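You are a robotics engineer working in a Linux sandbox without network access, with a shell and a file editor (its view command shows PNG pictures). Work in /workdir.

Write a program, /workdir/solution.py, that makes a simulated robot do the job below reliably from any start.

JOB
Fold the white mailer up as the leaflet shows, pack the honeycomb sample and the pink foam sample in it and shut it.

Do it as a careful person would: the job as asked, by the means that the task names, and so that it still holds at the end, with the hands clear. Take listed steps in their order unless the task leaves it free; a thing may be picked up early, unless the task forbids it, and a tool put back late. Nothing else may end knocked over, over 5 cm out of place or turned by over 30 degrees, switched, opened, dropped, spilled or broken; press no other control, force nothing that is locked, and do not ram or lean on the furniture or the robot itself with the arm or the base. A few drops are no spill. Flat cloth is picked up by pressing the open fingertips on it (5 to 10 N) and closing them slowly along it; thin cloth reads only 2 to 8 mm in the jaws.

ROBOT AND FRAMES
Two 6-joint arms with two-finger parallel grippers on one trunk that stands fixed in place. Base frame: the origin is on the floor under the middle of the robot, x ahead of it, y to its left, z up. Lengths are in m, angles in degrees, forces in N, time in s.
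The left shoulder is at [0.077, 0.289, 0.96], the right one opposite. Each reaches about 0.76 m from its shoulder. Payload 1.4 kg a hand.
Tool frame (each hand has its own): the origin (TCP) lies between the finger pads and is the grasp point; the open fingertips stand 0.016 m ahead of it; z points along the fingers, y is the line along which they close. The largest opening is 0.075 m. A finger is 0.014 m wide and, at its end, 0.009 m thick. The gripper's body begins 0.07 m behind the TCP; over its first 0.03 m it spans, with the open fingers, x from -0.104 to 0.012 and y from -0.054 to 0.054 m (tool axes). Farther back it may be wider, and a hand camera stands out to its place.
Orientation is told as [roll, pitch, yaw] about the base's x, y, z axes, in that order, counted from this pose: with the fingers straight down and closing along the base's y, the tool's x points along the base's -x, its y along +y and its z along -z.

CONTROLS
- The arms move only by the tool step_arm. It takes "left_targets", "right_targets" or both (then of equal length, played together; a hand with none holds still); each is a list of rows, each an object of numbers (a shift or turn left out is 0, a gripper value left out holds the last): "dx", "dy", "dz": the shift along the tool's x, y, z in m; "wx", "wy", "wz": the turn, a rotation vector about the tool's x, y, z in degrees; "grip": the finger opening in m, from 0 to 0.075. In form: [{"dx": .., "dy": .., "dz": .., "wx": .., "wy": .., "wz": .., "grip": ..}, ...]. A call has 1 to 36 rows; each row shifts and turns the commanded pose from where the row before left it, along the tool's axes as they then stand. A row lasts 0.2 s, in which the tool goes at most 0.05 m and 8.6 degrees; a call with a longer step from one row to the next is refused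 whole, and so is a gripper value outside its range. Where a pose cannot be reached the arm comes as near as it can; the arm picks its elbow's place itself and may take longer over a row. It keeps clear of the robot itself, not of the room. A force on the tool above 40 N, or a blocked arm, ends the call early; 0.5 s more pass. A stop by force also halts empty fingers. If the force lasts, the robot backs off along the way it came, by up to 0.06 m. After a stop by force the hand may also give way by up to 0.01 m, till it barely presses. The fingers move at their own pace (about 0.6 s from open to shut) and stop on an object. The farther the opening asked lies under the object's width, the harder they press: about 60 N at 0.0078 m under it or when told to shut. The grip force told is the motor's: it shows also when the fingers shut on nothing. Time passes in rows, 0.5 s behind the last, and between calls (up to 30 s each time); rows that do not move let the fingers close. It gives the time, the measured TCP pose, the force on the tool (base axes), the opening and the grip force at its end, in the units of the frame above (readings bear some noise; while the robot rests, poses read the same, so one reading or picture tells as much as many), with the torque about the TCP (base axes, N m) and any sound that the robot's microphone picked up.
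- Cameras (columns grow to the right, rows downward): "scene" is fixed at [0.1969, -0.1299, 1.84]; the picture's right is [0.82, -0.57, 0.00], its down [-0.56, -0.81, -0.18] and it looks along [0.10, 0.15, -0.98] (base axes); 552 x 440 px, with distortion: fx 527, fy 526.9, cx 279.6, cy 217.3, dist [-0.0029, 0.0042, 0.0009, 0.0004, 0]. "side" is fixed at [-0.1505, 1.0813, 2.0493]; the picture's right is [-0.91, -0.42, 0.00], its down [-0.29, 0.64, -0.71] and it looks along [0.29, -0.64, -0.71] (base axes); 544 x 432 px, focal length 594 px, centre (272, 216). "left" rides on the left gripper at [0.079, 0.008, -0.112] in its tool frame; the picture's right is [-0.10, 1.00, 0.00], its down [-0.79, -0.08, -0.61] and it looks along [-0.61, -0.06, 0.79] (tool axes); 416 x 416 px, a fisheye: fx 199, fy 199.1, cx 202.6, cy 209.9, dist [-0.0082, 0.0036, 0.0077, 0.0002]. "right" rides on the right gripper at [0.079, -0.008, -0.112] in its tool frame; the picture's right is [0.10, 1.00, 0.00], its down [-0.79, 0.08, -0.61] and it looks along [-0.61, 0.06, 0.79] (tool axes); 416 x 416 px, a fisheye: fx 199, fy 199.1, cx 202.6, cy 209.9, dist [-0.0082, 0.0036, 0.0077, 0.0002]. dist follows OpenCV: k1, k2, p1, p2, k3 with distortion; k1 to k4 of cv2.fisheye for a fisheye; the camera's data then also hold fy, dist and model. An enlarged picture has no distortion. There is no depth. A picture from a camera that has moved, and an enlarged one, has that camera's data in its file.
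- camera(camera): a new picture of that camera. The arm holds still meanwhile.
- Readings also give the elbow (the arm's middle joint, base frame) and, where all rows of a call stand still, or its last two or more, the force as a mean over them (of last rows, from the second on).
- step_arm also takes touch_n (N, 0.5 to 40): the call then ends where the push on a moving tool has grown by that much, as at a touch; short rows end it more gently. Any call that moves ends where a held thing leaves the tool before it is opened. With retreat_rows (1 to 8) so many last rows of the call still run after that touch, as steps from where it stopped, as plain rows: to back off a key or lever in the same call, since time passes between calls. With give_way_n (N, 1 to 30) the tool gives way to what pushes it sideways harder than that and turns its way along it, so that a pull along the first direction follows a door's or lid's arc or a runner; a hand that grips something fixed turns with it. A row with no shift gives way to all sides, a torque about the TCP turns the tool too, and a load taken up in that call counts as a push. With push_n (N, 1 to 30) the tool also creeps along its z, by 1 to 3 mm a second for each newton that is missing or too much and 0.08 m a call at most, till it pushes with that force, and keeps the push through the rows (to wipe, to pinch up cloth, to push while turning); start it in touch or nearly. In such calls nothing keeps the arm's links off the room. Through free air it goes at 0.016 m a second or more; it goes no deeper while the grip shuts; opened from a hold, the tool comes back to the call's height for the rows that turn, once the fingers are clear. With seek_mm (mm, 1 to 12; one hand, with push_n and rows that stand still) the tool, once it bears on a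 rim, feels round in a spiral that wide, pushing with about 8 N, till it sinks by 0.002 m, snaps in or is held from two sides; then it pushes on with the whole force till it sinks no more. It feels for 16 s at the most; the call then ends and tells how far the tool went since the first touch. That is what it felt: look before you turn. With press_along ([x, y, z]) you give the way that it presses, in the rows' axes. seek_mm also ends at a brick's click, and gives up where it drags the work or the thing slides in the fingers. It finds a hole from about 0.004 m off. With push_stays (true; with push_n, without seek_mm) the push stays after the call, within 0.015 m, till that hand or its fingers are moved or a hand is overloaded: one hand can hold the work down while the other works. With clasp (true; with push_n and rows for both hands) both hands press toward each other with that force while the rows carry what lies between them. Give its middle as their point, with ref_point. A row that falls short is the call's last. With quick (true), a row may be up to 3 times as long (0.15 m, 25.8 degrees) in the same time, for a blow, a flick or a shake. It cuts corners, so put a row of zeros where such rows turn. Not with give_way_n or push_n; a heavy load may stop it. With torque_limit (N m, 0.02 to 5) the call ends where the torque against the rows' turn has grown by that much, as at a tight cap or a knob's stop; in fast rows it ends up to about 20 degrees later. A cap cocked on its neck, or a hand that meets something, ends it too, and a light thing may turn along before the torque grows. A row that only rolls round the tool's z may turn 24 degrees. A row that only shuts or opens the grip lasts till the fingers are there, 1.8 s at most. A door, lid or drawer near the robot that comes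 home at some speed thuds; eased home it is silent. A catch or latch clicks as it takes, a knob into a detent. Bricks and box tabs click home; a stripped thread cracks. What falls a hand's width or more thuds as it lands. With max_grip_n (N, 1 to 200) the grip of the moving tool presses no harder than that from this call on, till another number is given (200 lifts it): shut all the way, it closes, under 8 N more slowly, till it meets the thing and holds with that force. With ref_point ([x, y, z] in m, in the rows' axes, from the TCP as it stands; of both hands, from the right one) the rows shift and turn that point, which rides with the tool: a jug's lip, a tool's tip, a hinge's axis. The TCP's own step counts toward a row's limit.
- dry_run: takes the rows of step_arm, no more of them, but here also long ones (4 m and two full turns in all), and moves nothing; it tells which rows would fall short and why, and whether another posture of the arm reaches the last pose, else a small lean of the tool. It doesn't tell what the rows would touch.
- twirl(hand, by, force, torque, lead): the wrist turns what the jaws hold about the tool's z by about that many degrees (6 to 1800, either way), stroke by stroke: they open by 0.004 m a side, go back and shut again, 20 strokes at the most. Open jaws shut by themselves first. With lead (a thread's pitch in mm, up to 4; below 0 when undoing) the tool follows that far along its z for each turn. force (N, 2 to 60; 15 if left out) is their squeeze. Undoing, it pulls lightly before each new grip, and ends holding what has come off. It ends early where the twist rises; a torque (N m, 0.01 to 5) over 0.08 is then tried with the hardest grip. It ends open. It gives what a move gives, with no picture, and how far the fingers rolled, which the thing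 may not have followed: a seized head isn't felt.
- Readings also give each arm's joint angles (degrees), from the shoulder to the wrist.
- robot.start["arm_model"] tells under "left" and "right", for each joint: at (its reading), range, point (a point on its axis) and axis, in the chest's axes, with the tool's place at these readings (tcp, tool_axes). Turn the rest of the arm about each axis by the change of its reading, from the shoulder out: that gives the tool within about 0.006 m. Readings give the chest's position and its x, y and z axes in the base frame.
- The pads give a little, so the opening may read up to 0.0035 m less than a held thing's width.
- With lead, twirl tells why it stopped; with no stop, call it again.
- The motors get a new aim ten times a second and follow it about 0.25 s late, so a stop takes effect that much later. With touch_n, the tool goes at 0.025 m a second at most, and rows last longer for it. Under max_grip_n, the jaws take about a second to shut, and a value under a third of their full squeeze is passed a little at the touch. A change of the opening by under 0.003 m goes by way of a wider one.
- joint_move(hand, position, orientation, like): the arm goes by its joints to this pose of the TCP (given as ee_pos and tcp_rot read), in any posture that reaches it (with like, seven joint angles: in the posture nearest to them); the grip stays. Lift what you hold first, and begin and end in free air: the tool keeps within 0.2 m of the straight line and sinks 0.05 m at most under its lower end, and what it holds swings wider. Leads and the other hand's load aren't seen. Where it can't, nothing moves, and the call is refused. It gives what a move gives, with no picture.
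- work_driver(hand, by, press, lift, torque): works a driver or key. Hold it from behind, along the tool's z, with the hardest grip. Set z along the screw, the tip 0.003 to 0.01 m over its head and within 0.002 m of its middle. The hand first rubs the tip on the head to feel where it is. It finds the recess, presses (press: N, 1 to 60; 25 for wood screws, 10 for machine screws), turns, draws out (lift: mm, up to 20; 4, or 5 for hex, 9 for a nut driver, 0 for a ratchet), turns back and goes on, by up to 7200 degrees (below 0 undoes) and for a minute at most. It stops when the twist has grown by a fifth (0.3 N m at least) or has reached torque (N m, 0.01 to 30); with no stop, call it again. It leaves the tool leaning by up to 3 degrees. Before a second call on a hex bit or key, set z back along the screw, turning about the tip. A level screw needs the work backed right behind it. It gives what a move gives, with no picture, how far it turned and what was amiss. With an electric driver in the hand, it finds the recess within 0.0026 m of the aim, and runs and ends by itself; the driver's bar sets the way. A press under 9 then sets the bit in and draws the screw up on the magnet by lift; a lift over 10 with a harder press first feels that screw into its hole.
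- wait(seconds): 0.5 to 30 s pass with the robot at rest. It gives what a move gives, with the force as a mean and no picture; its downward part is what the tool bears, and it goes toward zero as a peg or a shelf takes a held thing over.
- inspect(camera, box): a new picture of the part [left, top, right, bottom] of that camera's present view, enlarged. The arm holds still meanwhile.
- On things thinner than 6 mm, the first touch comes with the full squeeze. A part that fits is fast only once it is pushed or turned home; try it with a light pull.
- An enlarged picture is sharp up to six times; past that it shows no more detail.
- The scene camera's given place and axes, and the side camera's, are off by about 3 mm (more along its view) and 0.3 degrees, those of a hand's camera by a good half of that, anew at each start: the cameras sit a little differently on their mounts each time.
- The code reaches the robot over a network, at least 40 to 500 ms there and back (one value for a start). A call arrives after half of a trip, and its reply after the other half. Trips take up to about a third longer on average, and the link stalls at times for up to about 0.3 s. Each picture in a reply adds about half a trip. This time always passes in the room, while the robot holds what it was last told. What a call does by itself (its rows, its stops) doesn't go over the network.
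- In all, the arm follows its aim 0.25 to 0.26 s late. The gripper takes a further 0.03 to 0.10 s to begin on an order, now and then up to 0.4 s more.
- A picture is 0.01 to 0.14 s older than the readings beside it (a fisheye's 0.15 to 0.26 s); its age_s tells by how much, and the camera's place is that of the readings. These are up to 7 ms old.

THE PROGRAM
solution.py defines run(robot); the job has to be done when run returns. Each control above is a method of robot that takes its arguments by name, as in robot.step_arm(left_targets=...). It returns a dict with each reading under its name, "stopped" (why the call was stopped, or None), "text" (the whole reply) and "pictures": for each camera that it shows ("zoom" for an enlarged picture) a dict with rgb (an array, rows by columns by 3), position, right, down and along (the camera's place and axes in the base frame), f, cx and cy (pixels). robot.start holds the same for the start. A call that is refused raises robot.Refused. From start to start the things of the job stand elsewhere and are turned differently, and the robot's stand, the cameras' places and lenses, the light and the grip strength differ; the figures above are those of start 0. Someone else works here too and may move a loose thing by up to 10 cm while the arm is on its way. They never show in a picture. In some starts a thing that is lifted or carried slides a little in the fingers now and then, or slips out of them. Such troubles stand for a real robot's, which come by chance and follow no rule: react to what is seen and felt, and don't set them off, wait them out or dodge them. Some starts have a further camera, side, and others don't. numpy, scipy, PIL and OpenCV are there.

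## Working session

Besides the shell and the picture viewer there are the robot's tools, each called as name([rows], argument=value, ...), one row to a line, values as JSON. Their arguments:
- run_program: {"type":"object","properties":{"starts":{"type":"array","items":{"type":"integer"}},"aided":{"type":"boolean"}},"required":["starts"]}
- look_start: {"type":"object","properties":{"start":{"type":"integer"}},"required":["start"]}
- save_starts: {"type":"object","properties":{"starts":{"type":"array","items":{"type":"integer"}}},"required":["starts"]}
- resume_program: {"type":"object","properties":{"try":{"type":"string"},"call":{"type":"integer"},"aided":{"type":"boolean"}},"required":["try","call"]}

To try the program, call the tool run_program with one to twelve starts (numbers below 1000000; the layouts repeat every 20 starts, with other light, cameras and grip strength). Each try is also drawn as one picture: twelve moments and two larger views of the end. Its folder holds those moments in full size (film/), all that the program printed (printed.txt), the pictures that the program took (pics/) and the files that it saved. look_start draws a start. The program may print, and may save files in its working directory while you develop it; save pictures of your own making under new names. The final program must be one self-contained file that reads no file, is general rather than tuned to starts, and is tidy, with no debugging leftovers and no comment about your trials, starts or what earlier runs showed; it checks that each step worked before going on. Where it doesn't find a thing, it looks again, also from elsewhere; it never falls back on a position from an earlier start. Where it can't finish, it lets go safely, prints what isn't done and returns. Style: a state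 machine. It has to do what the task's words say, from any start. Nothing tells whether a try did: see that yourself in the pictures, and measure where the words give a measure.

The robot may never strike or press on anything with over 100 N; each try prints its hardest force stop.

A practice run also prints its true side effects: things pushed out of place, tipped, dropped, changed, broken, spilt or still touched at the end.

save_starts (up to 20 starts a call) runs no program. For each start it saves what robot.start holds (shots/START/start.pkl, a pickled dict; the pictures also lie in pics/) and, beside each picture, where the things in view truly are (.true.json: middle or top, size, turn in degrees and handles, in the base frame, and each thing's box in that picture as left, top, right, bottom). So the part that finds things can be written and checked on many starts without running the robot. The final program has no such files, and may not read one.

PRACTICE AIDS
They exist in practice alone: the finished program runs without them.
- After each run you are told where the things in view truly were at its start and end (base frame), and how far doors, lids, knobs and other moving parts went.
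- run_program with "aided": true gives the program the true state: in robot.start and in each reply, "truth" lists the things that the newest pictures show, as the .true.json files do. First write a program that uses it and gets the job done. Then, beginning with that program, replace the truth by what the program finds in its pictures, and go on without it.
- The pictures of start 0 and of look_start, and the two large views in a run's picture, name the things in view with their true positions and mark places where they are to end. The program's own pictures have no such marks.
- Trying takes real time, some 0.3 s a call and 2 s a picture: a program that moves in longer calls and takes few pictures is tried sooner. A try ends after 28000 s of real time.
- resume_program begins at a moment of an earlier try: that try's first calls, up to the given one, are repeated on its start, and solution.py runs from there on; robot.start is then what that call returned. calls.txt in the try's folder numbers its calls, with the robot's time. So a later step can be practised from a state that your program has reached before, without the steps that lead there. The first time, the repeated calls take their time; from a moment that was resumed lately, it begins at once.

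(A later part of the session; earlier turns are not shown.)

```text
truly, parts that move: white mailer front wall turns from 90 (shut) to 0 (open) degrees: 0 at the start, 0 to 146.4 on the way, 89.1 at the end; white mailer right front ear turns from 90 (shut) to 0 (open) degrees: -0 at the start, -23.3 to 147.7 on the way, 89.4 at the end; white mailer left front ear turns from 90 (shut) to 0 (open) degrees: -0 at the start, -23.3 to 145.9 on the way, 89.4 at the end; white mailer right outer wall turns from 90 (shut) to 0 (open) degrees: -0 at the start, -0.1 to 90 on the way, 89.6 at the end; white mailer back wall turns from 90 (shut) to 0 (open) degrees: -0 at the start, -0 to 137.7 on the way, 90.4 at the end; white mailer left outer wall turns from 90 (shut) to 0 (open) degrees: -0 at the start, -0 to 90.4 on the way, 89.6 at the end; white mailer right inner wall turns from 90 (shut) to 0 (open) degrees: -0 at the start, -0 to 110.7 on the way, 97.8 at the end; white mailer right wall top turns from 90 (shut) to 0 (open) degrees: -0 at the start, -0 to 98.9 on the way, 81.4 at the end
END None {}

start 33: the program ran to its end; ended at 421 s after 217 calls; force stops 0; side effects: none; picture: runs/068_start33/film.png
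truly, at the start (base frame, m): white mailer middle [0.28, 0.195, 0.741], turned -65.0 degrees; honeycomb sample middle [0.282, -0.213, 0.749], turned -83.0 degrees; white mailer inside top [0.284, 0.196, 0.743], turned -65.0 degrees; pink foam sample middle [0.462, -0.171, 0.748], turned 97.0 degrees; white mailer back wall middle [0.354, 0.229, 0.741], turned to -0.0 degrees (shut 90.0, open 0.0); glue pot middle [0.546, -0.6, 1.009], turned 90.0 degrees; white mailer left back ear middle [0.303, 0.335, 0.741], turned to 0.0 degrees (shut 90.0, open 0.0); white mailer lid middle [0.426, 0.262, 0.741], turned to -0.0 degrees (shut 90.0, open 0.0); white mailer left outer wall middle [0.226, 0.311, 0.741], turned to -0.0 degrees (shut 90.0, open 0.0); rubber stamp middle [0.496, -0.78, 1.003], turned -90.0 degrees; white mailer right back ear middle [0.402, 0.122, 0.741], turned to 0.0 degrees (shut 90.0, open 0.0); white mailer front wall middle [0.207, 0.16, 0.741], turned to 0.0 degrees (shut 90.0, open 0.0); white mailer left lid wing middle [0.38, 0.361, 0.741], turned to 0.0 degrees (shut 90.0, open 0.0); white mailer right outer wall middle [0.334, 0.079, 0.741], turned to -0.0 degrees (shut 90.0, open 0.0); white mailer left wall top middle [0.212, 0.34, 0.741], turned to -0.0 degrees (shut 90.0, open 0.0); white mailer right lid wing middle [0.472, 0.164, 0.741], turned to 0.0 degrees (shut 90.0, open 0.0)
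truly, at the end (base frame, m): white mailer middle [0.28, 0.195, 0.741], turned -65.0 degrees; honeycomb sample middle [0.282, -0.213, 0.749], turned -83.0 degrees; white mailer inside top [0.284, 0.196, 0.743], turned -65.0 degrees; pink foam sample middle [0.462, -0.171, 0.748], turned 97.0 degrees; white mailer left inner wall middle [0.199, 0.369, 0.741], turned to -0.0 degrees (shut 90.0, open 0.0); white mailer left wall top middle [0.212, 0.34, 0.741], turned to -0.0 degrees (shut 90.0, open 0.0); white mailer right inner wall middle [0.362, 0.02, 0.741], turned to -0.0 degrees (shut 90.0, open 0.0); white mailer left back ear middle [0.303, 0.335, 0.741], turned to 0.0 degrees (shut 90.0, open 0.0); white mailer left outer wall middle [0.226, 0.311, 0.741], turned to -0.0 degrees (shut 90.0, open 0.0); white mailer right wall top middle [0.348, 0.049, 0.741], turned to -0.0 degrees (shut 90.0, open 0.0); white mailer left lid wing middle [0.38, 0.361, 0.741], turned to 0.0 degrees (shut 90.0, open 0.0); white mailer right front ear middle [0.258, 0.055, 0.741], turned to -0.0 degrees (shut 90.0, open 0.0); white mailer right outer wall middle [0.334, 0.079, 0.741], turned to -0.0 degrees (shut 90.0, open 0.0); white mailer left front ear middle [0.158, 0.267, 0.741], turned to -0.0 degrees (shut 90.0, open 0.0); white mailer right back ear middle [0.402, 0.122, 0.741], turned to 0.0 degrees (shut 90.0, open 0.0); white mailer back wall middle [0.354, 0.229, 0.741], turned to -0.0 degrees (shut 90.0, open 0.0)
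truly, parts that move: white mailer back wall turns from 90 (shut) to 0 (open) degrees: -0 at the start, -0 to -0 on the way, -0 at the end; white mailer left back ear turns from 90 (shut) to 0 (open) degrees: 0 at the start, 0 to 0 on the way, 0 at the end; white mailer lid turns from 90 (shut) to 0 (open) degrees: -0 at the start, -0 to -0 on the way, -0 at the end; white mailer left outer wall turns from 90 (shut) to 0 (open) degrees: -0 at the start, -0 to -0 on the way, -0 at the end; white mailer right back ear turns from 90 (shut) to 0 (open) degrees: 0 at the start, 0 to 0 on the way, 0 at the end; white mailer front wall turns from 90 (shut) to 0 (open) degrees: 0 at the start, 0 to 0 on the way, 0 at the end; white mailer left lid wing turns from 90 (shut) to 0 (open) degrees: 0 at the start, 0 to 0 on the way, 0 at the end; white mailer right outer wall turns from 90 (shut) to 0 (open) degrees: -0 at the start, -0 to -0 on the way, -0 at the end
END survey {'survey': 7, 'calibrate rough': 7}

start 34: the program ran to its end; ended at 1485 s after 703 calls; force stops 0; side effects: none; picture: runs/068_start34/film.png
truly, at the start (base frame, m): white mailer middle [0.425, 0.027, 0.741], turned -117.0 degrees; honeycomb sample middle [0.448, -0.252, 0.749], turned 76.0 degrees; white mailer inside top [0.428, 0.025, 0.743], turned -117.0 degrees; pink foam sample middle [0.561, -0.263, 0.748], turned 45.0 degrees; white mailer front wall middle [0.353, 0.064, 0.741], turned to 0.0 degrees (shut 90.0, open 0.0); white mailer left front ear middle [0.407, 0.168, 0.741], turned to -0.0 degrees (shut 90.0, open 0.0); white mailer right front ear middle [0.301, -0.042, 0.741], turned to -0.0 degrees (shut 90.0, open 0.0); white mailer left outer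 wall middle [0.483, 0.141, 0.741], turned to -0.0 degrees (shut 90.0, open 0.0); white mailer right outer wall middle [0.367, -0.087, 0.741], turned to -0.0 degrees (shut 90.0, open 0.0); white mailer left wall top middle [0.498, 0.17, 0.741], turned to -0.0 degrees (shut 90.0, open 0.0); white mailer right inner wall middle [0.338, -0.145, 0.741], turned to -0.0 degrees (shut 90.0, open 0.0); white mailer back wall middle [0.497, -0.01, 0.741], turned to -0.0 degrees (shut 90.0, open 0.0); white mailer right wall top middle [0.352, -0.116, 0.741], turned to -0.0 degrees (shut 90.0, open 0.0); white mailer left inner wall middle [0.512, 0.199, 0.741], turned to -0.0 degrees (shut 90.0, open 0.0); white mailer left back ear middle [0.549, 0.096, 0.741], turned to 0.0 degrees (shut 90.0, open 0.0); white mailer right back ear middle [0.443, -0.114, 0.741], turned to 0.0 degrees (shut 90.0, open 0.0)
truly, at the end (base frame, m): white mailer middle [0.394, 0.123, 0.741], turned -85.0 degrees; honeycomb sample middle [0.407, 0.126, 0.752], turned 97.0 degrees; white mailer inside top [0.398, 0.123, 0.743], turned -85.0 degrees; pink foam sample middle [0.407, 0.127, 0.769], turned 97.0 degrees; white mailer right wall top middle [0.402, 0.028, 0.801], turned to 81.8 degrees (shut 90.0, open 0.0); white mailer left wall top middle [0.386, 0.218, 0.801], turned to 82.1 degrees (shut 90.0, open 0.0); white mailer right outer wall middle [0.403, 0.025, 0.771], turned to 89.6 degrees (shut 90.0, open 0.0); white mailer left outer wall middle [0.386, 0.221, 0.771], turned to 89.6 degrees (shut 90.0, open 0.0); white mailer right front ear middle [0.373, 0.025, 0.77], turned to 89.4 degrees (shut 90.0, open 0.0); white mailer right inner wall middle [0.402, 0.032, 0.773], turned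 to 97.4 degrees (shut 90.0, open 0.0); white mailer left front ear middle [0.357, 0.215, 0.77], turned to 89.4 degrees (shut 90.0, open 0.0); white mailer right lid wing middle [0.405, 0.038, 0.777], turned to 93.4 degrees (shut 90.0, open 0.0); white mailer right back ear middle [0.432, 0.03, 0.77], turned to 89.4 degrees (shut 90.0, open 0.0); white mailer left inner wall middle [0.386, 0.214, 0.773], turned to 97.2 degrees (shut 90.0, open 0.0); white mailer left lid wing middle [0.39, 0.208, 0.777], turned to 95.7 degrees (shut 90.0, open 0.0); white mailer left back ear middle [0.415, 0.22, 0.77], turned to 89.4 degrees (shut 90.0, open 0.0)
truly, parts that move: white mailer front wall turns from 90 (shut) to 0 (open) degrees: 0 at the start, 0 to 146.3 on the way, 89.1 at the end; white mailer left front ear turns from 90 (shut) to 0 (open) degrees: -0 at the start, -22.8 to 145.9 on the way, 89.4 at the end; white mailer right front ear turns from 90 (shut) to 0 (open) degrees: -0 at the start, -22.8 to 145.2 on the way, 89.4 at the end; white mailer left outer wall turns from 90 (shut) to 0 (open) degrees: -0 at the start, -0 to 90.4 on the way, 89.6 at the end; white mailer right outer wall turns from 90 (shut) to 0 (open) degrees: -0 at the start, -0.1 to 90 on the way, 89.6 at the end; white mailer left wall top turns from 90 (shut) to 0 (open) degrees: -0 at the start, -0 to 99.5 on the way, 82.1 at the end; white mailer right inner wall turns from 90 (shut) to 0 (open) degrees: -0 at the start, -0 to 111 on the way, 97.4 at the end; white mailer back wall turns from 90 (shut) to 0 (open) degrees: -0 at the start, -0 to 138.2 on the way, 89.4 at the end
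END None {'place_blank': 3, 'shut_lid': 3}

start 35: the program ran to its end; ended at 1576 s after 673 calls; force stops 0; side effects: none; picture: runs/068_start35/film.png
truly, at the start (base frame, m): white mailer middle [0.373, 0.06, 0.741], turned -62.0 degrees; honeycomb sample middle [0.566, -0.186, 0.749], turned 129.0 degrees; white mailer inside top [0.377, 0.062, 0.743], turned -62.0 degrees; pink foam sample middle [0.445, -0.225, 0.748], turned 125.0 degrees; white mailer left inner wall middle [0.284, 0.231, 0.741], turned to -0.0 degrees (shut 90.0, open 0.0); white mailer left wall top middle [0.299, 0.203, 0.741], turned to -0.0 degrees (shut 90.0, open 0.0); white mailer left back ear middle [0.389, 0.201, 0.741], turned to 0.0 degrees (shut 90.0, open 0.0); white mailer left outer wall middle [0.314, 0.174, 0.741], turned to -0.0 degrees (shut 90.0, open 0.0); white mailer right front ear middle [0.358, -0.081, 0.741], turned to -0.0 degrees (shut 90.0, open 0.0); white mailer right inner wall middle [0.463, -0.11, 0.741], turned to -0.0 degrees (shut 90.0, open 0.0); white mailer left lid wing middle [0.465, 0.231, 0.741], turned to 0.0 degrees (shut 90.0, open 0.0); glue pot middle [0.646, -0.6, 1.009], turned 90.0 degrees; white mailer right wall top middle [0.448, -0.082, 0.741], turned to -0.0 degrees (shut 90.0, open 0.0); white mailer left front ear middle [0.248, 0.127, 0.741], turned to -0.0 degrees (shut 90.0, open 0.0); white mailer right outer wall middle [0.433, -0.053, 0.741], turned to -0.0 degrees (shut 90.0, open 0.0)
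truly, at the end (base frame, m): white mailer middle [0.39, 0.113, 0.741], turned -87.0 degrees; white mailer inside top [0.394, 0.113, 0.743], turned -87.0 degrees; pink foam sample middle [0.398, 0.113, 0.769], turned -86.0 degrees; white mailer right wall top middle [0.396, 0.018, 0.801], turned to 81.6 degrees (shut 90.0, open 0.0); white mailer left wall top middle [0.385, 0.208, 0.801], turned to 82.0 degrees (shut 90.0, open 0.0); white mailer right outer wall middle [0.396, 0.015, 0.771], turned to 89.6 degrees (shut 90.0, open 0.0); white mailer left outer wall middle [0.384, 0.212, 0.771], turned to 89.6 degrees (shut 90.0, open 0.0); white mailer right inner wall middle [0.396, 0.022, 0.773], turned to 97.6 degrees (shut 90.0, open 0.0); white mailer left front ear middle [0.355, 0.206, 0.77], turned to 89.4 degrees (shut 90.0, open 0.0); white mailer left inner wall middle [0.385, 0.204, 0.773], turned to 97.2 degrees (shut 90.0, open 0.0); white mailer right lid wing middle [0.398, 0.028, 0.777], turned to 94.5 degrees (shut 90.0, open 0.0); white mailer left lid wing middle [0.387, 0.198, 0.777], turned to 95.4 degrees (shut 90.0, open 0.0); white mailer left back ear middle [0.413, 0.21, 0.77], turned to 89.4 degrees (shut 90.0, open 0.0); white mailer lid middle [0.392, 0.113, 0.798], turned to 92.5 degrees (shut 90.0, open 0.0); white mailer tuck flap middle [0.342, 0.11, 0.77], turned to 86.9 degrees (shut 90.0, open 0.0); white mailer front wall middle [0.338, 0.11, 0.771], turned to 89.1 degrees (shut 90.0, open 0.0)
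truly, parts that move: white mailer left inner wall turns from 90 (shut) to 0 (open) degrees: -0 at the start, -0 to 110.5 on the way, 97.2 at the end; white mailer left wall top turns from 90 (shut) to 0 (open) degrees: -0 at the start, -0 to 99.1 on the way, 82 at the end; white mailer left back ear turns from 90 (shut) to 0 (open) degrees: 0 at the start, -1.1 to 142.1 on the way, 89.4 at the end; white mailer left outer wall turns from 90 (shut) to 0 (open) degrees: -0 at the start, -0 to 90.2 on the way, 89.6 at the end; white mailer right front ear turns from 90 (shut) to 0 (open) degrees: -0 at the start, -20 to 141.1 on the way, 89.4 at the end; white mailer right inner wall turns from 90 (shut) to 0 (open) degrees: -0 at the start, -0 to 111.8 on the way, 97.6 at the end; white mailer left lid wing turns from 90 (shut) to 0 (open) degrees: 0 at the start, -0.7 to 159.6 on the way, 95.4 at the end; white mailer right wall top turns from 90 (shut) to 0 (open) degrees: -0 at the start, -0 to 98.1 on the way, 81.6 at the end
END None {'fold_back': 3, 'shut_lid': 3}

start 36: the program ran to its end; ended at 1447 s after 639 calls; force stops 0; side effects: none; picture: runs/068_start36/film.png
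truly, at the start (base frame, m): white mailer middle [0.399, 0.236, 0.741], turned -107.0 degrees; honeycomb sample middle [0.455, -0.013, 0.749], turned 161.0 degrees; white mailer inside top [0.403, 0.234, 0.743], turned -107.0 degrees; pink foam sample middle [0.483, -0.174, 0.748], turned 93.0 degrees; white mailer right front ear middle [0.289, 0.146, 0.741], turned to -0.0 degrees (shut 90.0, open 0.0); white mailer front wall middle [0.322, 0.259, 0.741], turned to 0.0 degrees (shut 90.0, open 0.0); white mailer right outer wall middle [0.363, 0.113, 0.741], turned to -0.0 degrees (shut 90.0, open 0.0); white mailer right wall top middle [0.353, 0.081, 0.741], turned to -0.0 degrees (shut 90.0, open 0.0); white mailer right inner wall middle [0.344, 0.051, 0.741], turned to -0.0 degrees (shut 90.0, open 0.0); white mailer right back ear middle [0.442, 0.1, 0.741], turned to 0.0 degrees (shut 90.0, open 0.0); white mailer back wall middle [0.477, 0.212, 0.741], turned to -0.0 degrees (shut 90.0, open 0.0); white mailer left front ear middle [0.357, 0.371, 0.741], turned to -0.0 degrees (shut 90.0, open 0.0); glue pot middle [0.696, -0.55, 1.009], turned 90.0 degrees; white mailer left outer wall middle [0.436, 0.358, 0.741], turned to -0.0 degrees (shut 90.0, open 0.0); white mailer right lid wing middle [0.522, 0.086, 0.741], turned to 0.0 degrees (shut 90.0, open 0.0); white mailer left wall top middle [0.445, 0.39, 0.741], turned to -0.0 degrees (shut 90.0, open 0.0)
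truly, at the end (base frame, m): white mailer middle [0.392, 0.11, 0.741], turned -86.0 degrees; honeycomb sample middle [0.393, 0.115, 0.752], turned -85.0 degrees; white mailer inside top [0.396, 0.11, 0.743], turned -86.0 degrees; pink foam sample middle [0.393, 0.116, 0.769], turned 95.0 degrees; white mailer right wall top middle [0.398, 0.015, 0.801], turned to 81.1 degrees (shut 90.0, open 0.0); white mailer left wall top middle [0.385, 0.205, 0.801], turned to 81.2 degrees (shut 90.0, open 0.0); white mailer right outer wall middle [0.398, 0.012, 0.771], turned to 89.6 degrees (shut 90.0, open 0.0); white mailer right front ear middle [0.369, 0.013, 0.77], turned to 89.4 degrees (shut 90.0, open 0.0); white mailer right inner wall middle [0.398, 0.019, 0.773], turned to 98.1 degrees (shut 90.0, open 0.0); white mailer left outer wall middle [0.385, 0.208, 0.771], turned to 89.6 degrees (shut 90.0, open 0.0); white mailer right lid wing middle [0.399, 0.025, 0.777], turned to 96.0 degrees (shut 90.0, open 0.0); white mailer right back ear middle [0.426, 0.017, 0.769], turned to 89.5 degrees (shut 90.0, open 0.0); white mailer left inner wall middle [0.386, 0.201, 0.773], turned to 98.0 degrees (shut 90.0, open 0.0); white mailer left front ear middle [0.356, 0.203, 0.77], turned to 89.4 degrees (shut 90.0, open 0.0); white mailer left back ear middle [0.414, 0.207, 0.769], turned to 89.5 degrees (shut 90.0, open 0.0); white mailer left lid wing middle [0.388, 0.195, 0.777], turned to 96.0 degrees (shut 90.0, open 0.0)
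truly, parts that move: white mailer right front ear turns from 90 (shut) to 0 (open) degrees: -0 at the start, -14.8 to 145.1 on the way, 89.4 at the end; white mailer front wall turns from 90 (shut) to 0 (open) degrees: 0 at the start, 0 to 143.5 on the way, 89.2 at the end; white mailer right outer wall turns from 90 (shut) to 0 (open) degrees: -0 at the start, -0.1 to 90.3 on the way, 89.6 at the end; white mailer right wall top turns from 90 (shut) to 0 (open) degrees: -0 at the start, -0 to 99.1 on the way, 81.1 at the end; white mailer right inner wall turns from 90 (shut) to 0 (open) degrees: -0 at the start, -0 to 111.1 on the way, 98.1 at the end; white mailer right back ear turns from 90 (shut) to 0 (open) degrees: 0 at the start, -5 to 140.4 on the way, 89.5 at the end; white mailer back wall turns from 90 (shut) to 0 (open) degrees: -0 at the start, -0 to 138 on the way, 90.7 at the end; white mailer left front ear turns from 90 (shut) to 0 (open) degrees: -0 at the start, -14.8 to 146.9 on the way, 89.4 at the end
END None {}

start 38: the program ran to its end; ended at 1393 s after 638 calls; force stops 0; side effects: none; picture: runs/068_start38/film.png
truly, at the start (base frame, m): white mailer middle [0.456, 0.037, 0.741], turned -74.0 degrees; honeycomb sample middle [0.381, -0.276, 0.749], turned -162.0 degrees; white mailer inside top [0.46, 0.038, 0.743], turned -74.0 degrees; pink foam sample middle [0.539, -0.329, 0.748], turned -54.0 degrees; white mailer left front ear middle [0.348, 0.128, 0.741], turned to -0.0 degrees (shut 90.0, open 0.0); white mailer front wall middle [0.378, 0.015, 0.741], turned to 0.0 degrees (shut 90.0, open 0.0); white mailer left outer wall middle [0.421, 0.16, 0.741], turned to -0.0 degrees (shut 90.0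, open 0.0); white mailer left wall top middle [0.413, 0.192, 0.741], turned to -0.0 degrees (shut 90.0, open 0.0); white mailer left inner wall middle [0.404, 0.223, 0.741], turned to -0.0 degrees (shut 90.0, open 0.0); white mailer left back ear middle [0.501, 0.171, 0.741], turned to 0.0 degrees (shut 90.0, open 0.0); white mailer right front ear middle [0.411, -0.098, 0.741], turned to -0.0 degrees (shut 90.0, open 0.0); white mailer back wall middle [0.534, 0.059, 0.741], turned to -0.0 degrees (shut 90.0, open 0.0); white mailer right outer wall middle [0.49, -0.086, 0.741], turned to -0.0 degrees (shut 90.0, open 0.0); white mailer left lid wing middle [0.581, 0.185, 0.741], turned to 0.0 degrees (shut 90.0, open 0.0); white mailer right wall top middle [0.499, -0.118, 0.741], turned to -0.0 degrees (shut 90.0, open 0.0); white mailer right back ear middle [0.564, -0.055, 0.741], turned to 0.0 degrees (shut 90.0, open 0.0)
truly, at the end (base frame, m): white mailer middle [0.386, 0.114, 0.741], turned -86.0 degrees; honeycomb sample middle [0.39, 0.12, 0.752], turned -86.0 degrees; white mailer inside top [0.39, 0.114, 0.743], turned -86.0 degrees; pink foam sample middle [0.39, 0.123, 0.769], turned 93.0 degrees; white mailer right wall top middle [0.392, 0.019, 0.801], turned to 82.1 degrees (shut 90.0, open 0.0); white mailer left wall top middle [0.38, 0.209, 0.801], turned to 82.6 degrees (shut 90.0, open 0.0); white mailer right outer wall middle [0.392, 0.015, 0.771], turned to 89.6 degrees (shut 90.0, open 0.0); white mailer left outer wall middle [0.38, 0.212, 0.771], turned to 89.6 degrees (shut 90.0, open 0.0); white mailer right inner wall middle [0.392, 0.023, 0.773], turned to 97.2 degrees (shut 90.0, open 0.0); white mailer left front ear middle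 [0.351, 0.207, 0.77], turned to 89.4 degrees (shut 90.0, open 0.0); white mailer left inner wall middle [0.381, 0.205, 0.773], turned to 96.6 degrees (shut 90.0, open 0.0); white mailer right lid wing middle [0.393, 0.029, 0.777], turned to 94.1 degrees (shut 90.0, open 0.0); white mailer right back ear middle [0.421, 0.021, 0.769], turned to 89.5 degrees (shut 90.0, open 0.0); white mailer left back ear middle [0.409, 0.21, 0.769], turned to 89.5 degrees (shut 90.0, open 0.0); white mailer left lid wing middle [0.382, 0.198, 0.777], turned to 96.3 degrees (shut 90.0, open 0.0); white mailer lid middle [0.387, 0.114, 0.798], turned to 91.7 degrees (shut 90.0, open 0.0)
truly, parts that move: white mailer left front ear turns from 90 (shut) to 0 (open) degrees: -0 at the start, -19.6 to 142.5 on the way, 89.4 at the end; white mailer front wall turns from 90 (shut) to 0 (open) degrees: 0 at the start, 0 to 145 on the way, 89.2 at the end; white mailer left outer wall turns from 90 (shut) to 0 (open) degrees: -0 at the start, -0 to 90.4 on the way, 89.6 at the end; white mailer left wall top turns from 90 (shut) to 0 (open) degrees: -0 at the start, -0.3 to 99.2 on the way, 82.6 at the end; white mailer left inner wall turns from 90 (shut) to 0 (open) degrees: -0 at the start, -1.6 to 110.6 on the way, 96.6 at the end; white mailer left back ear turns from 90 (shut) to 0 (open) degrees: 0 at the start, -1.1 to 145.2 on the way, 89.5 at the end; white mailer right front ear turns from 90 (shut) to 0 (open) degrees: -0 at the start, -19.6 to 144.4 on the way, 89.4 at the end; white mailer back wall turns from 90 (shut) to 0 (open) degrees: -0 at the start, -0 to 138.2 on the way, 90.9 at the end
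END None {}

start 20: the program ran to its end; ended at 1465 s after 661 calls; force stops 0; side effects: none; picture: runs/068_start20/film.png
truly, at the start (base frame, m): white mailer middle [0.282, 0.13, 0.741], turned -78.0 degrees; honeycomb sample middle [0.476, -0.117, 0.749], turned -173.0 degrees; white mailer inside top [0.286, 0.131, 0.743], turned -78.0 degrees; pink foam sample middle [0.349, -0.199, 0.748], turned -133.0 degrees; white mailer back wall middle [0.361, 0.147, 0.741], turned to -0.0 degrees (shut 90.0, open 0.0); white mailer lid middle [0.439, 0.163, 0.741], turned to -0.0 degrees (shut 90.0, open 0.0); white mailer left back ear middle [0.336, 0.261, 0.741], turned to 0.0 degrees (shut 90.0, open 0.0); white mailer right inner wall middle [0.321, -0.059, 0.741], turned to -0.0 degrees (shut 90.0, open 0.0); white mailer left lid wing middle [0.417, 0.269, 0.741], turned to 0.0 degrees (shut 90.0, open 0.0); white mailer left outer wall middle [0.256, 0.255, 0.741], turned to -0.0 degrees (shut 90.0, open 0.0); white mailer right wall top middle [0.314, -0.028, 0.741], turned to -0.0 degrees (shut 90.0, open 0.0); white mailer right back ear middle [0.383, 0.031, 0.741], turned to 0.0 degrees (shut 90.0, open 0.0); white mailer left wall top middle [0.249, 0.288, 0.741], turned to -0.0 degrees (shut 90.0, open 0.0); white mailer tuck flap middle [0.513, 0.178, 0.741], turned to -0.0 degrees (shut 90.0, open 0.0); white mailer right lid wing middle [0.461, 0.056, 0.741], turned to 0.0 degrees (shut 90.0, open 0.0); white mailer front wall middle [0.203, 0.114, 0.741], turned to 0.0 degrees (shut 90.0, open 0.0)
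truly, at the end (base frame, m): white mailer middle [0.386, 0.115, 0.741], turned -86.0 degrees; honeycomb sample middle [0.389, 0.12, 0.752], turned -84.0 degrees; white mailer inside top [0.39, 0.116, 0.743], turned -86.0 degrees; pink foam sample middle [0.39, 0.121, 0.769], turned -85.0 degrees; white mailer right wall top middle [0.393, 0.02, 0.801], turned to 81.9 degrees (shut 90.0, open 0.0); white mailer left wall top middle [0.379, 0.21, 0.801], turned to 81.0 degrees (shut 90.0, open 0.0); white mailer right outer wall middle [0.394, 0.017, 0.771], turned to 89.6 degrees (shut 90.0, open 0.0); white mailer left outer wall middle [0.379, 0.213, 0.771], turned to 89.6 degrees (shut 90.0, open 0.0); white mailer right front ear middle [0.364, 0.018, 0.77], turned to 89.4 degrees (shut 90.0, open 0.0); white mailer right inner wall middle [0.393, 0.024, 0.773], turned to 97.3 degrees (shut 90.0, open 0.0); white mailer left front ear middle [0.35, 0.208, 0.77], turned to 89.4 degrees (shut 90.0, open 0.0); white mailer left inner wall middle [0.38, 0.206, 0.773], turned to 98.2 degrees (shut 90.0, open 0.0); white mailer right lid wing middle [0.394, 0.031, 0.777], turned to 96.6 degrees (shut 90.0, open 0.0); white mailer right back ear middle [0.422, 0.022, 0.769], turned to 89.5 degrees (shut 90.0, open 0.0); white mailer left lid wing middle [0.381, 0.2, 0.777], turned to 95.1 degrees (shut 90.0, open 0.0); white mailer left back ear middle [0.408, 0.212, 0.769], turned to 89.5 degrees (shut 90.0, open 0.0)
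truly, parts that move: white mailer back wall turns from 90 (shut) to 0 (open) degrees: -0 at the start, -0 to 138.3 on the way, 91.1 at the end; white mailer lid turns from 90 (shut) to 0 (open) degrees: -0 at the start, -3 to 91.5 on the way, 91.5 at the end; white mailer left back ear turns from 90 (shut) to 0 (open) degrees: 0 at the start, -1.2 to 142.8 on the way, 89.5 at the end; white mailer right inner wall turns from 90 (shut) to 0 (open) degrees: -0 at the start, -0 to 111 on the way, 97.3 at the end; white mailer left lid wing turns from 90 (shut) to 0 (open) degrees: 0 at the start, -0.8 to 159.1 on the way, 95.1 at the end; white mailer left outer wall turns from 90 (shut) to 0 (open) degrees: -0 at the start, -0 to 90.4 on the way, 89.6 at the end; white mailer right wall top turns from 90 (shut) to 0 (open) degrees: -0 at the start, -0 to 99.4 on the way, 81.9 at the end; white mailer right back ear turns from 90 (shut) to 0 (open) degrees: 0 at the start, -5.4 to 143.4 on the way, 89.5 at the end
END None {'place_blank': 3}

start 24: the program ran to its end; ended at 1864 s after 865 calls; force stops 2, the hardest at 54 N; side effects: none; picture: runs/068_start24/film.png
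truly, at the start (base frame, m): white mailer middle [0.45, 0.091, 0.741], turned -93.0 degrees; honeycomb sample middle [0.439, -0.214, 0.749], turned 53.0 degrees; white mailer inside top [0.454, 0.091, 0.743], turned -93.0 degrees; pink foam sample middle [0.571, -0.188, 0.748], turned -37.0 degrees; white mailer right inner wall middle [0.44, -0.102, 0.741], turned to -0.0 degrees (shut 90.0, open 0.0); white mailer right wall top middle [0.442, -0.07, 0.741], turned to -0.0 degrees (shut 90.0, open 0.0); white mailer right outer wall middle [0.443, -0.037, 0.741], turned to -0.0 degrees (shut 90.0, open 0.0); white mailer right front ear middle [0.365, -0.022, 0.741], turned to -0.0 degrees (shut 90.0, open 0.0); white mailer right back ear middle [0.524, -0.03, 0.741], turned to 0.0 degrees (shut 90.0, open 0.0); white mailer left inner wall middle [0.46, 0.284, 0.741], turned to -0.0 degrees (shut 90.0, open 0.0); white mailer left wall top middle [0.458, 0.252, 0.741], turned to -0.0 degrees (shut 90.0, open 0.0); white mailer left front ear middle [0.377, 0.212, 0.741], turned to -0.0 degrees (shut 90.0, open 0.0); white mailer right lid wing middle [0.605, -0.026, 0.741], turned to 0.0 degrees (shut 90.0, open 0.0); white mailer front wall middle [0.369, 0.095, 0.741], turned to 0.0 degrees (shut 90.0, open 0.0); white mailer left outer wall middle [0.457, 0.219, 0.741], turned to -0.0 degrees (shut 90.0, open 0.0); white mailer back wall middle [0.531, 0.087, 0.741], turned to -0.0 degrees (shut 90.0, open 0.0)
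truly, at the end (base frame, m): white mailer middle [0.383, 0.117, 0.741], turned -86.0 degrees; honeycomb sample middle [0.377, 0.118, 0.752], turned 91.0 degrees; white mailer inside top [0.387, 0.117, 0.743], turned -86.0 degrees; pink foam sample middle [0.38, 0.121, 0.769], turned 96.0 degrees; white mailer right wall top middle [0.39, 0.022, 0.801], turned to 82.3 degrees (shut 90.0, open 0.0); white mailer left wall top middle [0.376, 0.212, 0.801], turned to 84.1 degrees (shut 90.0, open 0.0); white mailer right outer wall middle [0.39, 0.019, 0.771], turned to 89.6 degrees (shut 90.0, open 0.0); white mailer left outer wall middle [0.376, 0.215, 0.771], turned to 89.5 degrees (shut 90.0, open 0.0); white mailer right front ear middle [0.361, 0.02, 0.77], turned to 89.4 degrees (shut 90.0, open 0.0); white mailer right inner wall middle [0.39, 0.026, 0.773], turned to 96.9 degrees (shut 90.0, open 0.0); white mailer right back ear middle [0.419, 0.024, 0.769], turned to 89.5 degrees (shut 90.0, open 0.0); white mailer right lid wing middle [0.391, 0.033, 0.777], turned to 96.0 degrees (shut 90.0, open 0.0); white mailer left front ear middle [0.347, 0.21, 0.77], turned to 89.4 degrees (shut 90.0, open 0.0); white mailer left inner wall middle [0.376, 0.208, 0.773], turned to 95.2 degrees (shut 90.0, open 0.0); white mailer left lid wing middle [0.379, 0.202, 0.777], turned to 96.1 degrees (shut 90.0, open 0.0); white mailer left back ear middle [0.405, 0.214, 0.769], turned to 89.4 degrees (shut 90.0, open 0.0)
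truly, parts that move: white mailer right inner wall turns from 90 (shut) to 0 (open) degrees: -0 at the start, -0.1 to 111.9 on the way, 96.9 at the end; white mailer right wall top turns from 90 (shut) to 0 (open) degrees: -0 at the start, -0 to 99.6 on the way, 82.3 at the end; white mailer right outer wall turns from 90 (shut) to 0 (open) degrees: -0 at the start, -0.1 to 90.4 on the way, 89.6 at the end; white mailer right front ear turns from 90 (shut) to 0 (open) degrees: -0 at the start, -15.1 to 144.1 on the way, 89.4 at the end; white mailer right back ear turns from 90 (shut) to 0 (open) degrees: 0 at the start, -5.1 to 143.9 on the way, 89.5 at the end; white mailer left inner wall turns from 90 (shut) to 0 (open) degrees: -0 at the start, -0 to 111.1 on the way, 95.2 at the end; white mailer left wall top turns from 90 (shut) to 0 (open) degrees: -0 at the start, -0 to 98.1 on the way, 84.1 at the end; white mailer left front ear turns from 90 (shut) to 0 (open) degrees: -0 at the start, -15.1 to 141.4 on the way, 89.4 at the end
fold_side left: stopped in row 9 (left hand): the force on the tool passed its limit at 54 N (the readings are from after the stop); the commanded pose is now the measured one
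fold_side left: stopped in row 9 (left hand): the force on the tool passed its limit at 51 N (the readings are from after the stop); the commanded pose is now the measured one
END None {'fold_side left': 6}

start 26: the program ran to its end; ended at 1425 s after 619 calls; force stops 0; side effects: none; picture: runs/068_start26/film.png
truly, at the start (base frame, m): white mailer middle [0.373, 0.12, 0.741], turned -64.0 degrees; honeycomb sample middle [0.34, -0.236, 0.749], turned -135.0 degrees; white mailer inside top [0.376, 0.122, 0.743], turned -64.0 degrees; pink foam sample middle [0.511, -0.169, 0.748], turned -63.0 degrees; white mailer front wall middle [0.3, 0.085, 0.741], turned to 0.0 degrees (shut 90.0, open 0.0); white mailer left front ear middle [0.25, 0.192, 0.741], turned to -0.0 degrees (shut 90.0, open 0.0); white mailer left outer wall middle [0.317, 0.236, 0.741], turned to -0.0 degrees (shut 90.0, open 0.0); white mailer back wall middle [0.446, 0.155, 0.741], turned to -0.0 degrees (shut 90.0, open 0.0); white mailer left wall top middle [0.303, 0.265, 0.741], turned to -0.0 degrees (shut 90.0, open 0.0); white mailer right front ear middle [0.351, -0.02, 0.741], turned to -0.0 degrees (shut 90.0, open 0.0); white mailer left back ear middle [0.394, 0.26, 0.741], turned to 0.0 degrees (shut 90.0, open 0.0); white mailer right outer wall middle [0.428, 0.004, 0.741], turned to -0.0 degrees (shut 90.0, open 0.0); white mailer left inner wall middle [0.29, 0.294, 0.741], turned to -0.0 degrees (shut 90.0, open 0.0); white mailer right inner wall middle [0.456, -0.054, 0.741], turned to -0.0 degrees (shut 90.0, open 0.0); white mailer right wall top middle [0.442, -0.025, 0.741], turned to -0.0 degrees (shut 90.0, open 0.0); white mailer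 right back ear middle [0.495, 0.048, 0.741], turned to 0.0 degrees (shut 90.0, open 0.0)
truly, at the end (base frame, m): white mailer middle [0.386, 0.112, 0.741], turned -84.0 degrees; honeycomb sample middle [0.385, 0.114, 0.752], turned -84.0 degrees; white mailer inside top [0.39, 0.113, 0.743], turned -84.0 degrees; pink foam sample middle [0.388, 0.119, 0.769], turned -84.0 degrees; white mailer right wall top middle [0.396, 0.018, 0.801], turned to 81.1 degrees (shut 90.0, open 0.0); white mailer left wall top middle [0.376, 0.207, 0.801], turned to 81.1 degrees (shut 90.0, open 0.0); white mailer right outer wall middle [0.396, 0.014, 0.771], turned to 89.6 degrees (shut 90.0, open 0.0); white mailer right front ear middle [0.366, 0.015, 0.77], turned to 89.4 degrees (shut 90.0, open 0.0); white mailer right inner wall middle [0.395, 0.021, 0.773], turned to 98.1 degrees (shut 90.0, open 0.0); white mailer left outer wall middle [0.375, 0.21, 0.771], turned to 89.6 degrees (shut 90.0, open 0.0); white mailer right lid wing middle [0.396, 0.028, 0.777], turned to 95.6 degrees (shut 90.0, open 0.0); white mailer right back ear middle [0.424, 0.021, 0.769], turned to 89.5 degrees (shut 90.0, open 0.0); white mailer left inner wall middle [0.376, 0.203, 0.773], turned to 98.1 degrees (shut 90.0, open 0.0); white mailer left front ear middle [0.347, 0.204, 0.77], turned to 89.4 degrees (shut 90.0, open 0.0); white mailer left back ear middle [0.404, 0.21, 0.769], turned to 89.5 degrees (shut 90.0, open 0.0); white mailer left lid wing middle [0.379, 0.197, 0.777], turned to 94.4 degrees (shut 90.0, open 0.0)
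truly, parts that move: white mailer front wall turns from 90 (shut) to 0 (open) degrees: 0 at the start, 0 to 143 on the way, 89.3 at the end; white mailer left front ear turns from 90 (shut) to 0 (open) degrees: -0 at the start, -13.7 to 148.4 on the way, 89.4 at the end; white mailer left outer wall turns from 90 (shut) to 0 (open) degrees: -0 at the start, -0 to 90.4 on the way, 89.6 at the end; white mailer back wall turns from 90 (shut) to 0 (open) degrees: -0 at the start, -0 to 138.2 on the way, 90.6 at the end; white mailer left wall top turns from 90 (shut) to 0 (open) degrees: -0 at the start, -0 to 99.1 on the way, 81.1 at the end; white mailer right front ear turns from 90 (shut) to 0 (open) degrees: -0 at the start, -13.7 to 146.7 on the way, 89.4 at the end; white mailer left back ear turns from 90 (shut) to 0 (open) degrees: 0 at the start, -1.3 to 144.6 on the way, 89.5 at the end; white mailer right outer wall turns from 90 (shut) to 0 (open) degrees: -0 at the start, -0.1 to 90.4 on the way, 89.6 at the end
END None {}

start 28: the program ran to its end; ended at 1341 s after 629 calls; force stops 0; side effects: none; picture: runs/068_start28/film.png
truly, at the start (base frame, m): white mailer middle [0.336, 0.141, 0.741], turned -88.0 degrees; honeycomb sample middle [0.268, -0.161, 0.749], turned -103.0 degrees; white mailer inside top [0.34, 0.141, 0.743], turned -88.0 degrees; pink foam sample middle [0.372, -0.289, 0.748], turned 164.0 degrees; white mailer right inner wall middle [0.343, -0.052, 0.741], turned to -0.0 degrees (shut 90.0, open 0.0); white mailer right wall top middle [0.342, -0.02, 0.741], turned to -0.0 degrees (shut 90.0, open 0.0); white mailer right outer wall middle [0.34, 0.013, 0.741], turned to -0.0 degrees (shut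 90.0, open 0.0); white mailer front wall middle [0.256, 0.138, 0.741], turned to 0.0 degrees (shut 90.0, open 0.0); white mailer right back ear middle [0.42, 0.026, 0.741], turned to 0.0 degrees (shut 90.0, open 0.0); white mailer right front ear middle [0.261, 0.021, 0.741], turned to -0.0 degrees (shut 90.0, open 0.0); white mailer back wall middle [0.417, 0.143, 0.741], turned to -0.0 degrees (shut 90.0, open 0.0); white mailer left front ear middle [0.253, 0.255, 0.741], turned to -0.0 degrees (shut 90.0, open 0.0); white mailer left outer wall middle [0.332, 0.269, 0.741], turned to -0.0 degrees (shut 90.0, open 0.0); white mailer left wall top middle [0.331, 0.301, 0.741], turned to -0.0 degrees (shut 90.0, open 0.0); white mailer left back ear middle [0.412, 0.261, 0.741], turned to 0.0 degrees (shut 90.0, open 0.0); white mailer right lid wing middle [0.5, 0.037, 0.741], turned to 0.0 degrees (shut 90.0, open 0.0)
truly, at the end (base frame, m): white mailer middle [0.384, 0.114, 0.741], turned -88.0 degrees; honeycomb sample middle [0.382, 0.118, 0.752], turned -88.0 degrees; white mailer inside top [0.388, 0.114, 0.743], turned -88.0 degrees; pink foam sample middle [0.383, 0.117, 0.769], turned -87.0 degrees; white mailer right wall top middle [0.387, 0.019, 0.801], turned to 81.7 degrees (shut 90.0, open 0.0); white mailer left wall top middle [0.381, 0.209, 0.801], turned to 80.9 degrees (shut 90.0, open 0.0); white mailer right outer wall middle [0.387, 0.016, 0.771], turned to 89.6 degrees (shut 90.0, open 0.0); white mailer left outer wall middle [0.381, 0.213, 0.771], turned to 89.6 degrees (shut 90.0, open 0.0); white mailer right front ear middle [0.357, 0.018, 0.77], turned to 89.4 degrees (shut 90.0, open 0.0); white mailer right inner wall middle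 [0.387, 0.023, 0.773], turned to 97.5 degrees (shut 90.0, open 0.0); white mailer left front ear middle [0.352, 0.208, 0.77], turned to 89.4 degrees (shut 90.0, open 0.0); white mailer right lid wing middle [0.388, 0.03, 0.777], turned to 96.1 degrees (shut 90.0, open 0.0); white mailer left inner wall middle [0.381, 0.206, 0.773], turned to 98.3 degrees (shut 90.0, open 0.0); white mailer right back ear middle [0.415, 0.02, 0.769], turned to 89.5 degrees (shut 90.0, open 0.0); white mailer left lid wing middle [0.383, 0.199, 0.777], turned to 95.8 degrees (shut 90.0, open 0.0); white mailer left back ear middle [0.409, 0.21, 0.769], turned to 89.5 degrees (shut 90.0, open 0.0)
truly, parts that move: white mailer right inner wall turns from 90 (shut) to 0 (open) degrees: -0 at the start, -0 to 111.1 on the way, 97.5 at the end; white mailer right wall top turns from 90 (shut) to 0 (open) degrees: -0 at the start, -0 to 98.7 on the way, 81.7 at the end; white mailer right outer wall turns from 90 (shut) to 0 (open) degrees: -0 at the start, -0.1 to 90 on the way, 89.6 at the end; white mailer front wall turns from 90 (shut) to 0 (open) degrees: 0 at the start, 0 to 142.4 on the way, 89.3 at the end; white mailer right back ear turns from 90 (shut) to 0 (open) degrees: 0 at the start, -5.1 to 139.2 on the way, 89.5 at the end; white mailer right front ear turns from 90 (shut) to 0 (open) degrees: -0 at the start, -12.6 to 149 on the way, 89.4 at the end; white mailer back wall turns from 90 (shut) to 0 (open) degrees: -0 at the start, -0 to 138.1 on the way, 90.9 at the end; white mailer left front ear turns from 90 (shut) to 0 (open) degrees: -0 at the start, -12.6 to 145.7 on the way, 89.4 at the end
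END None {}
```

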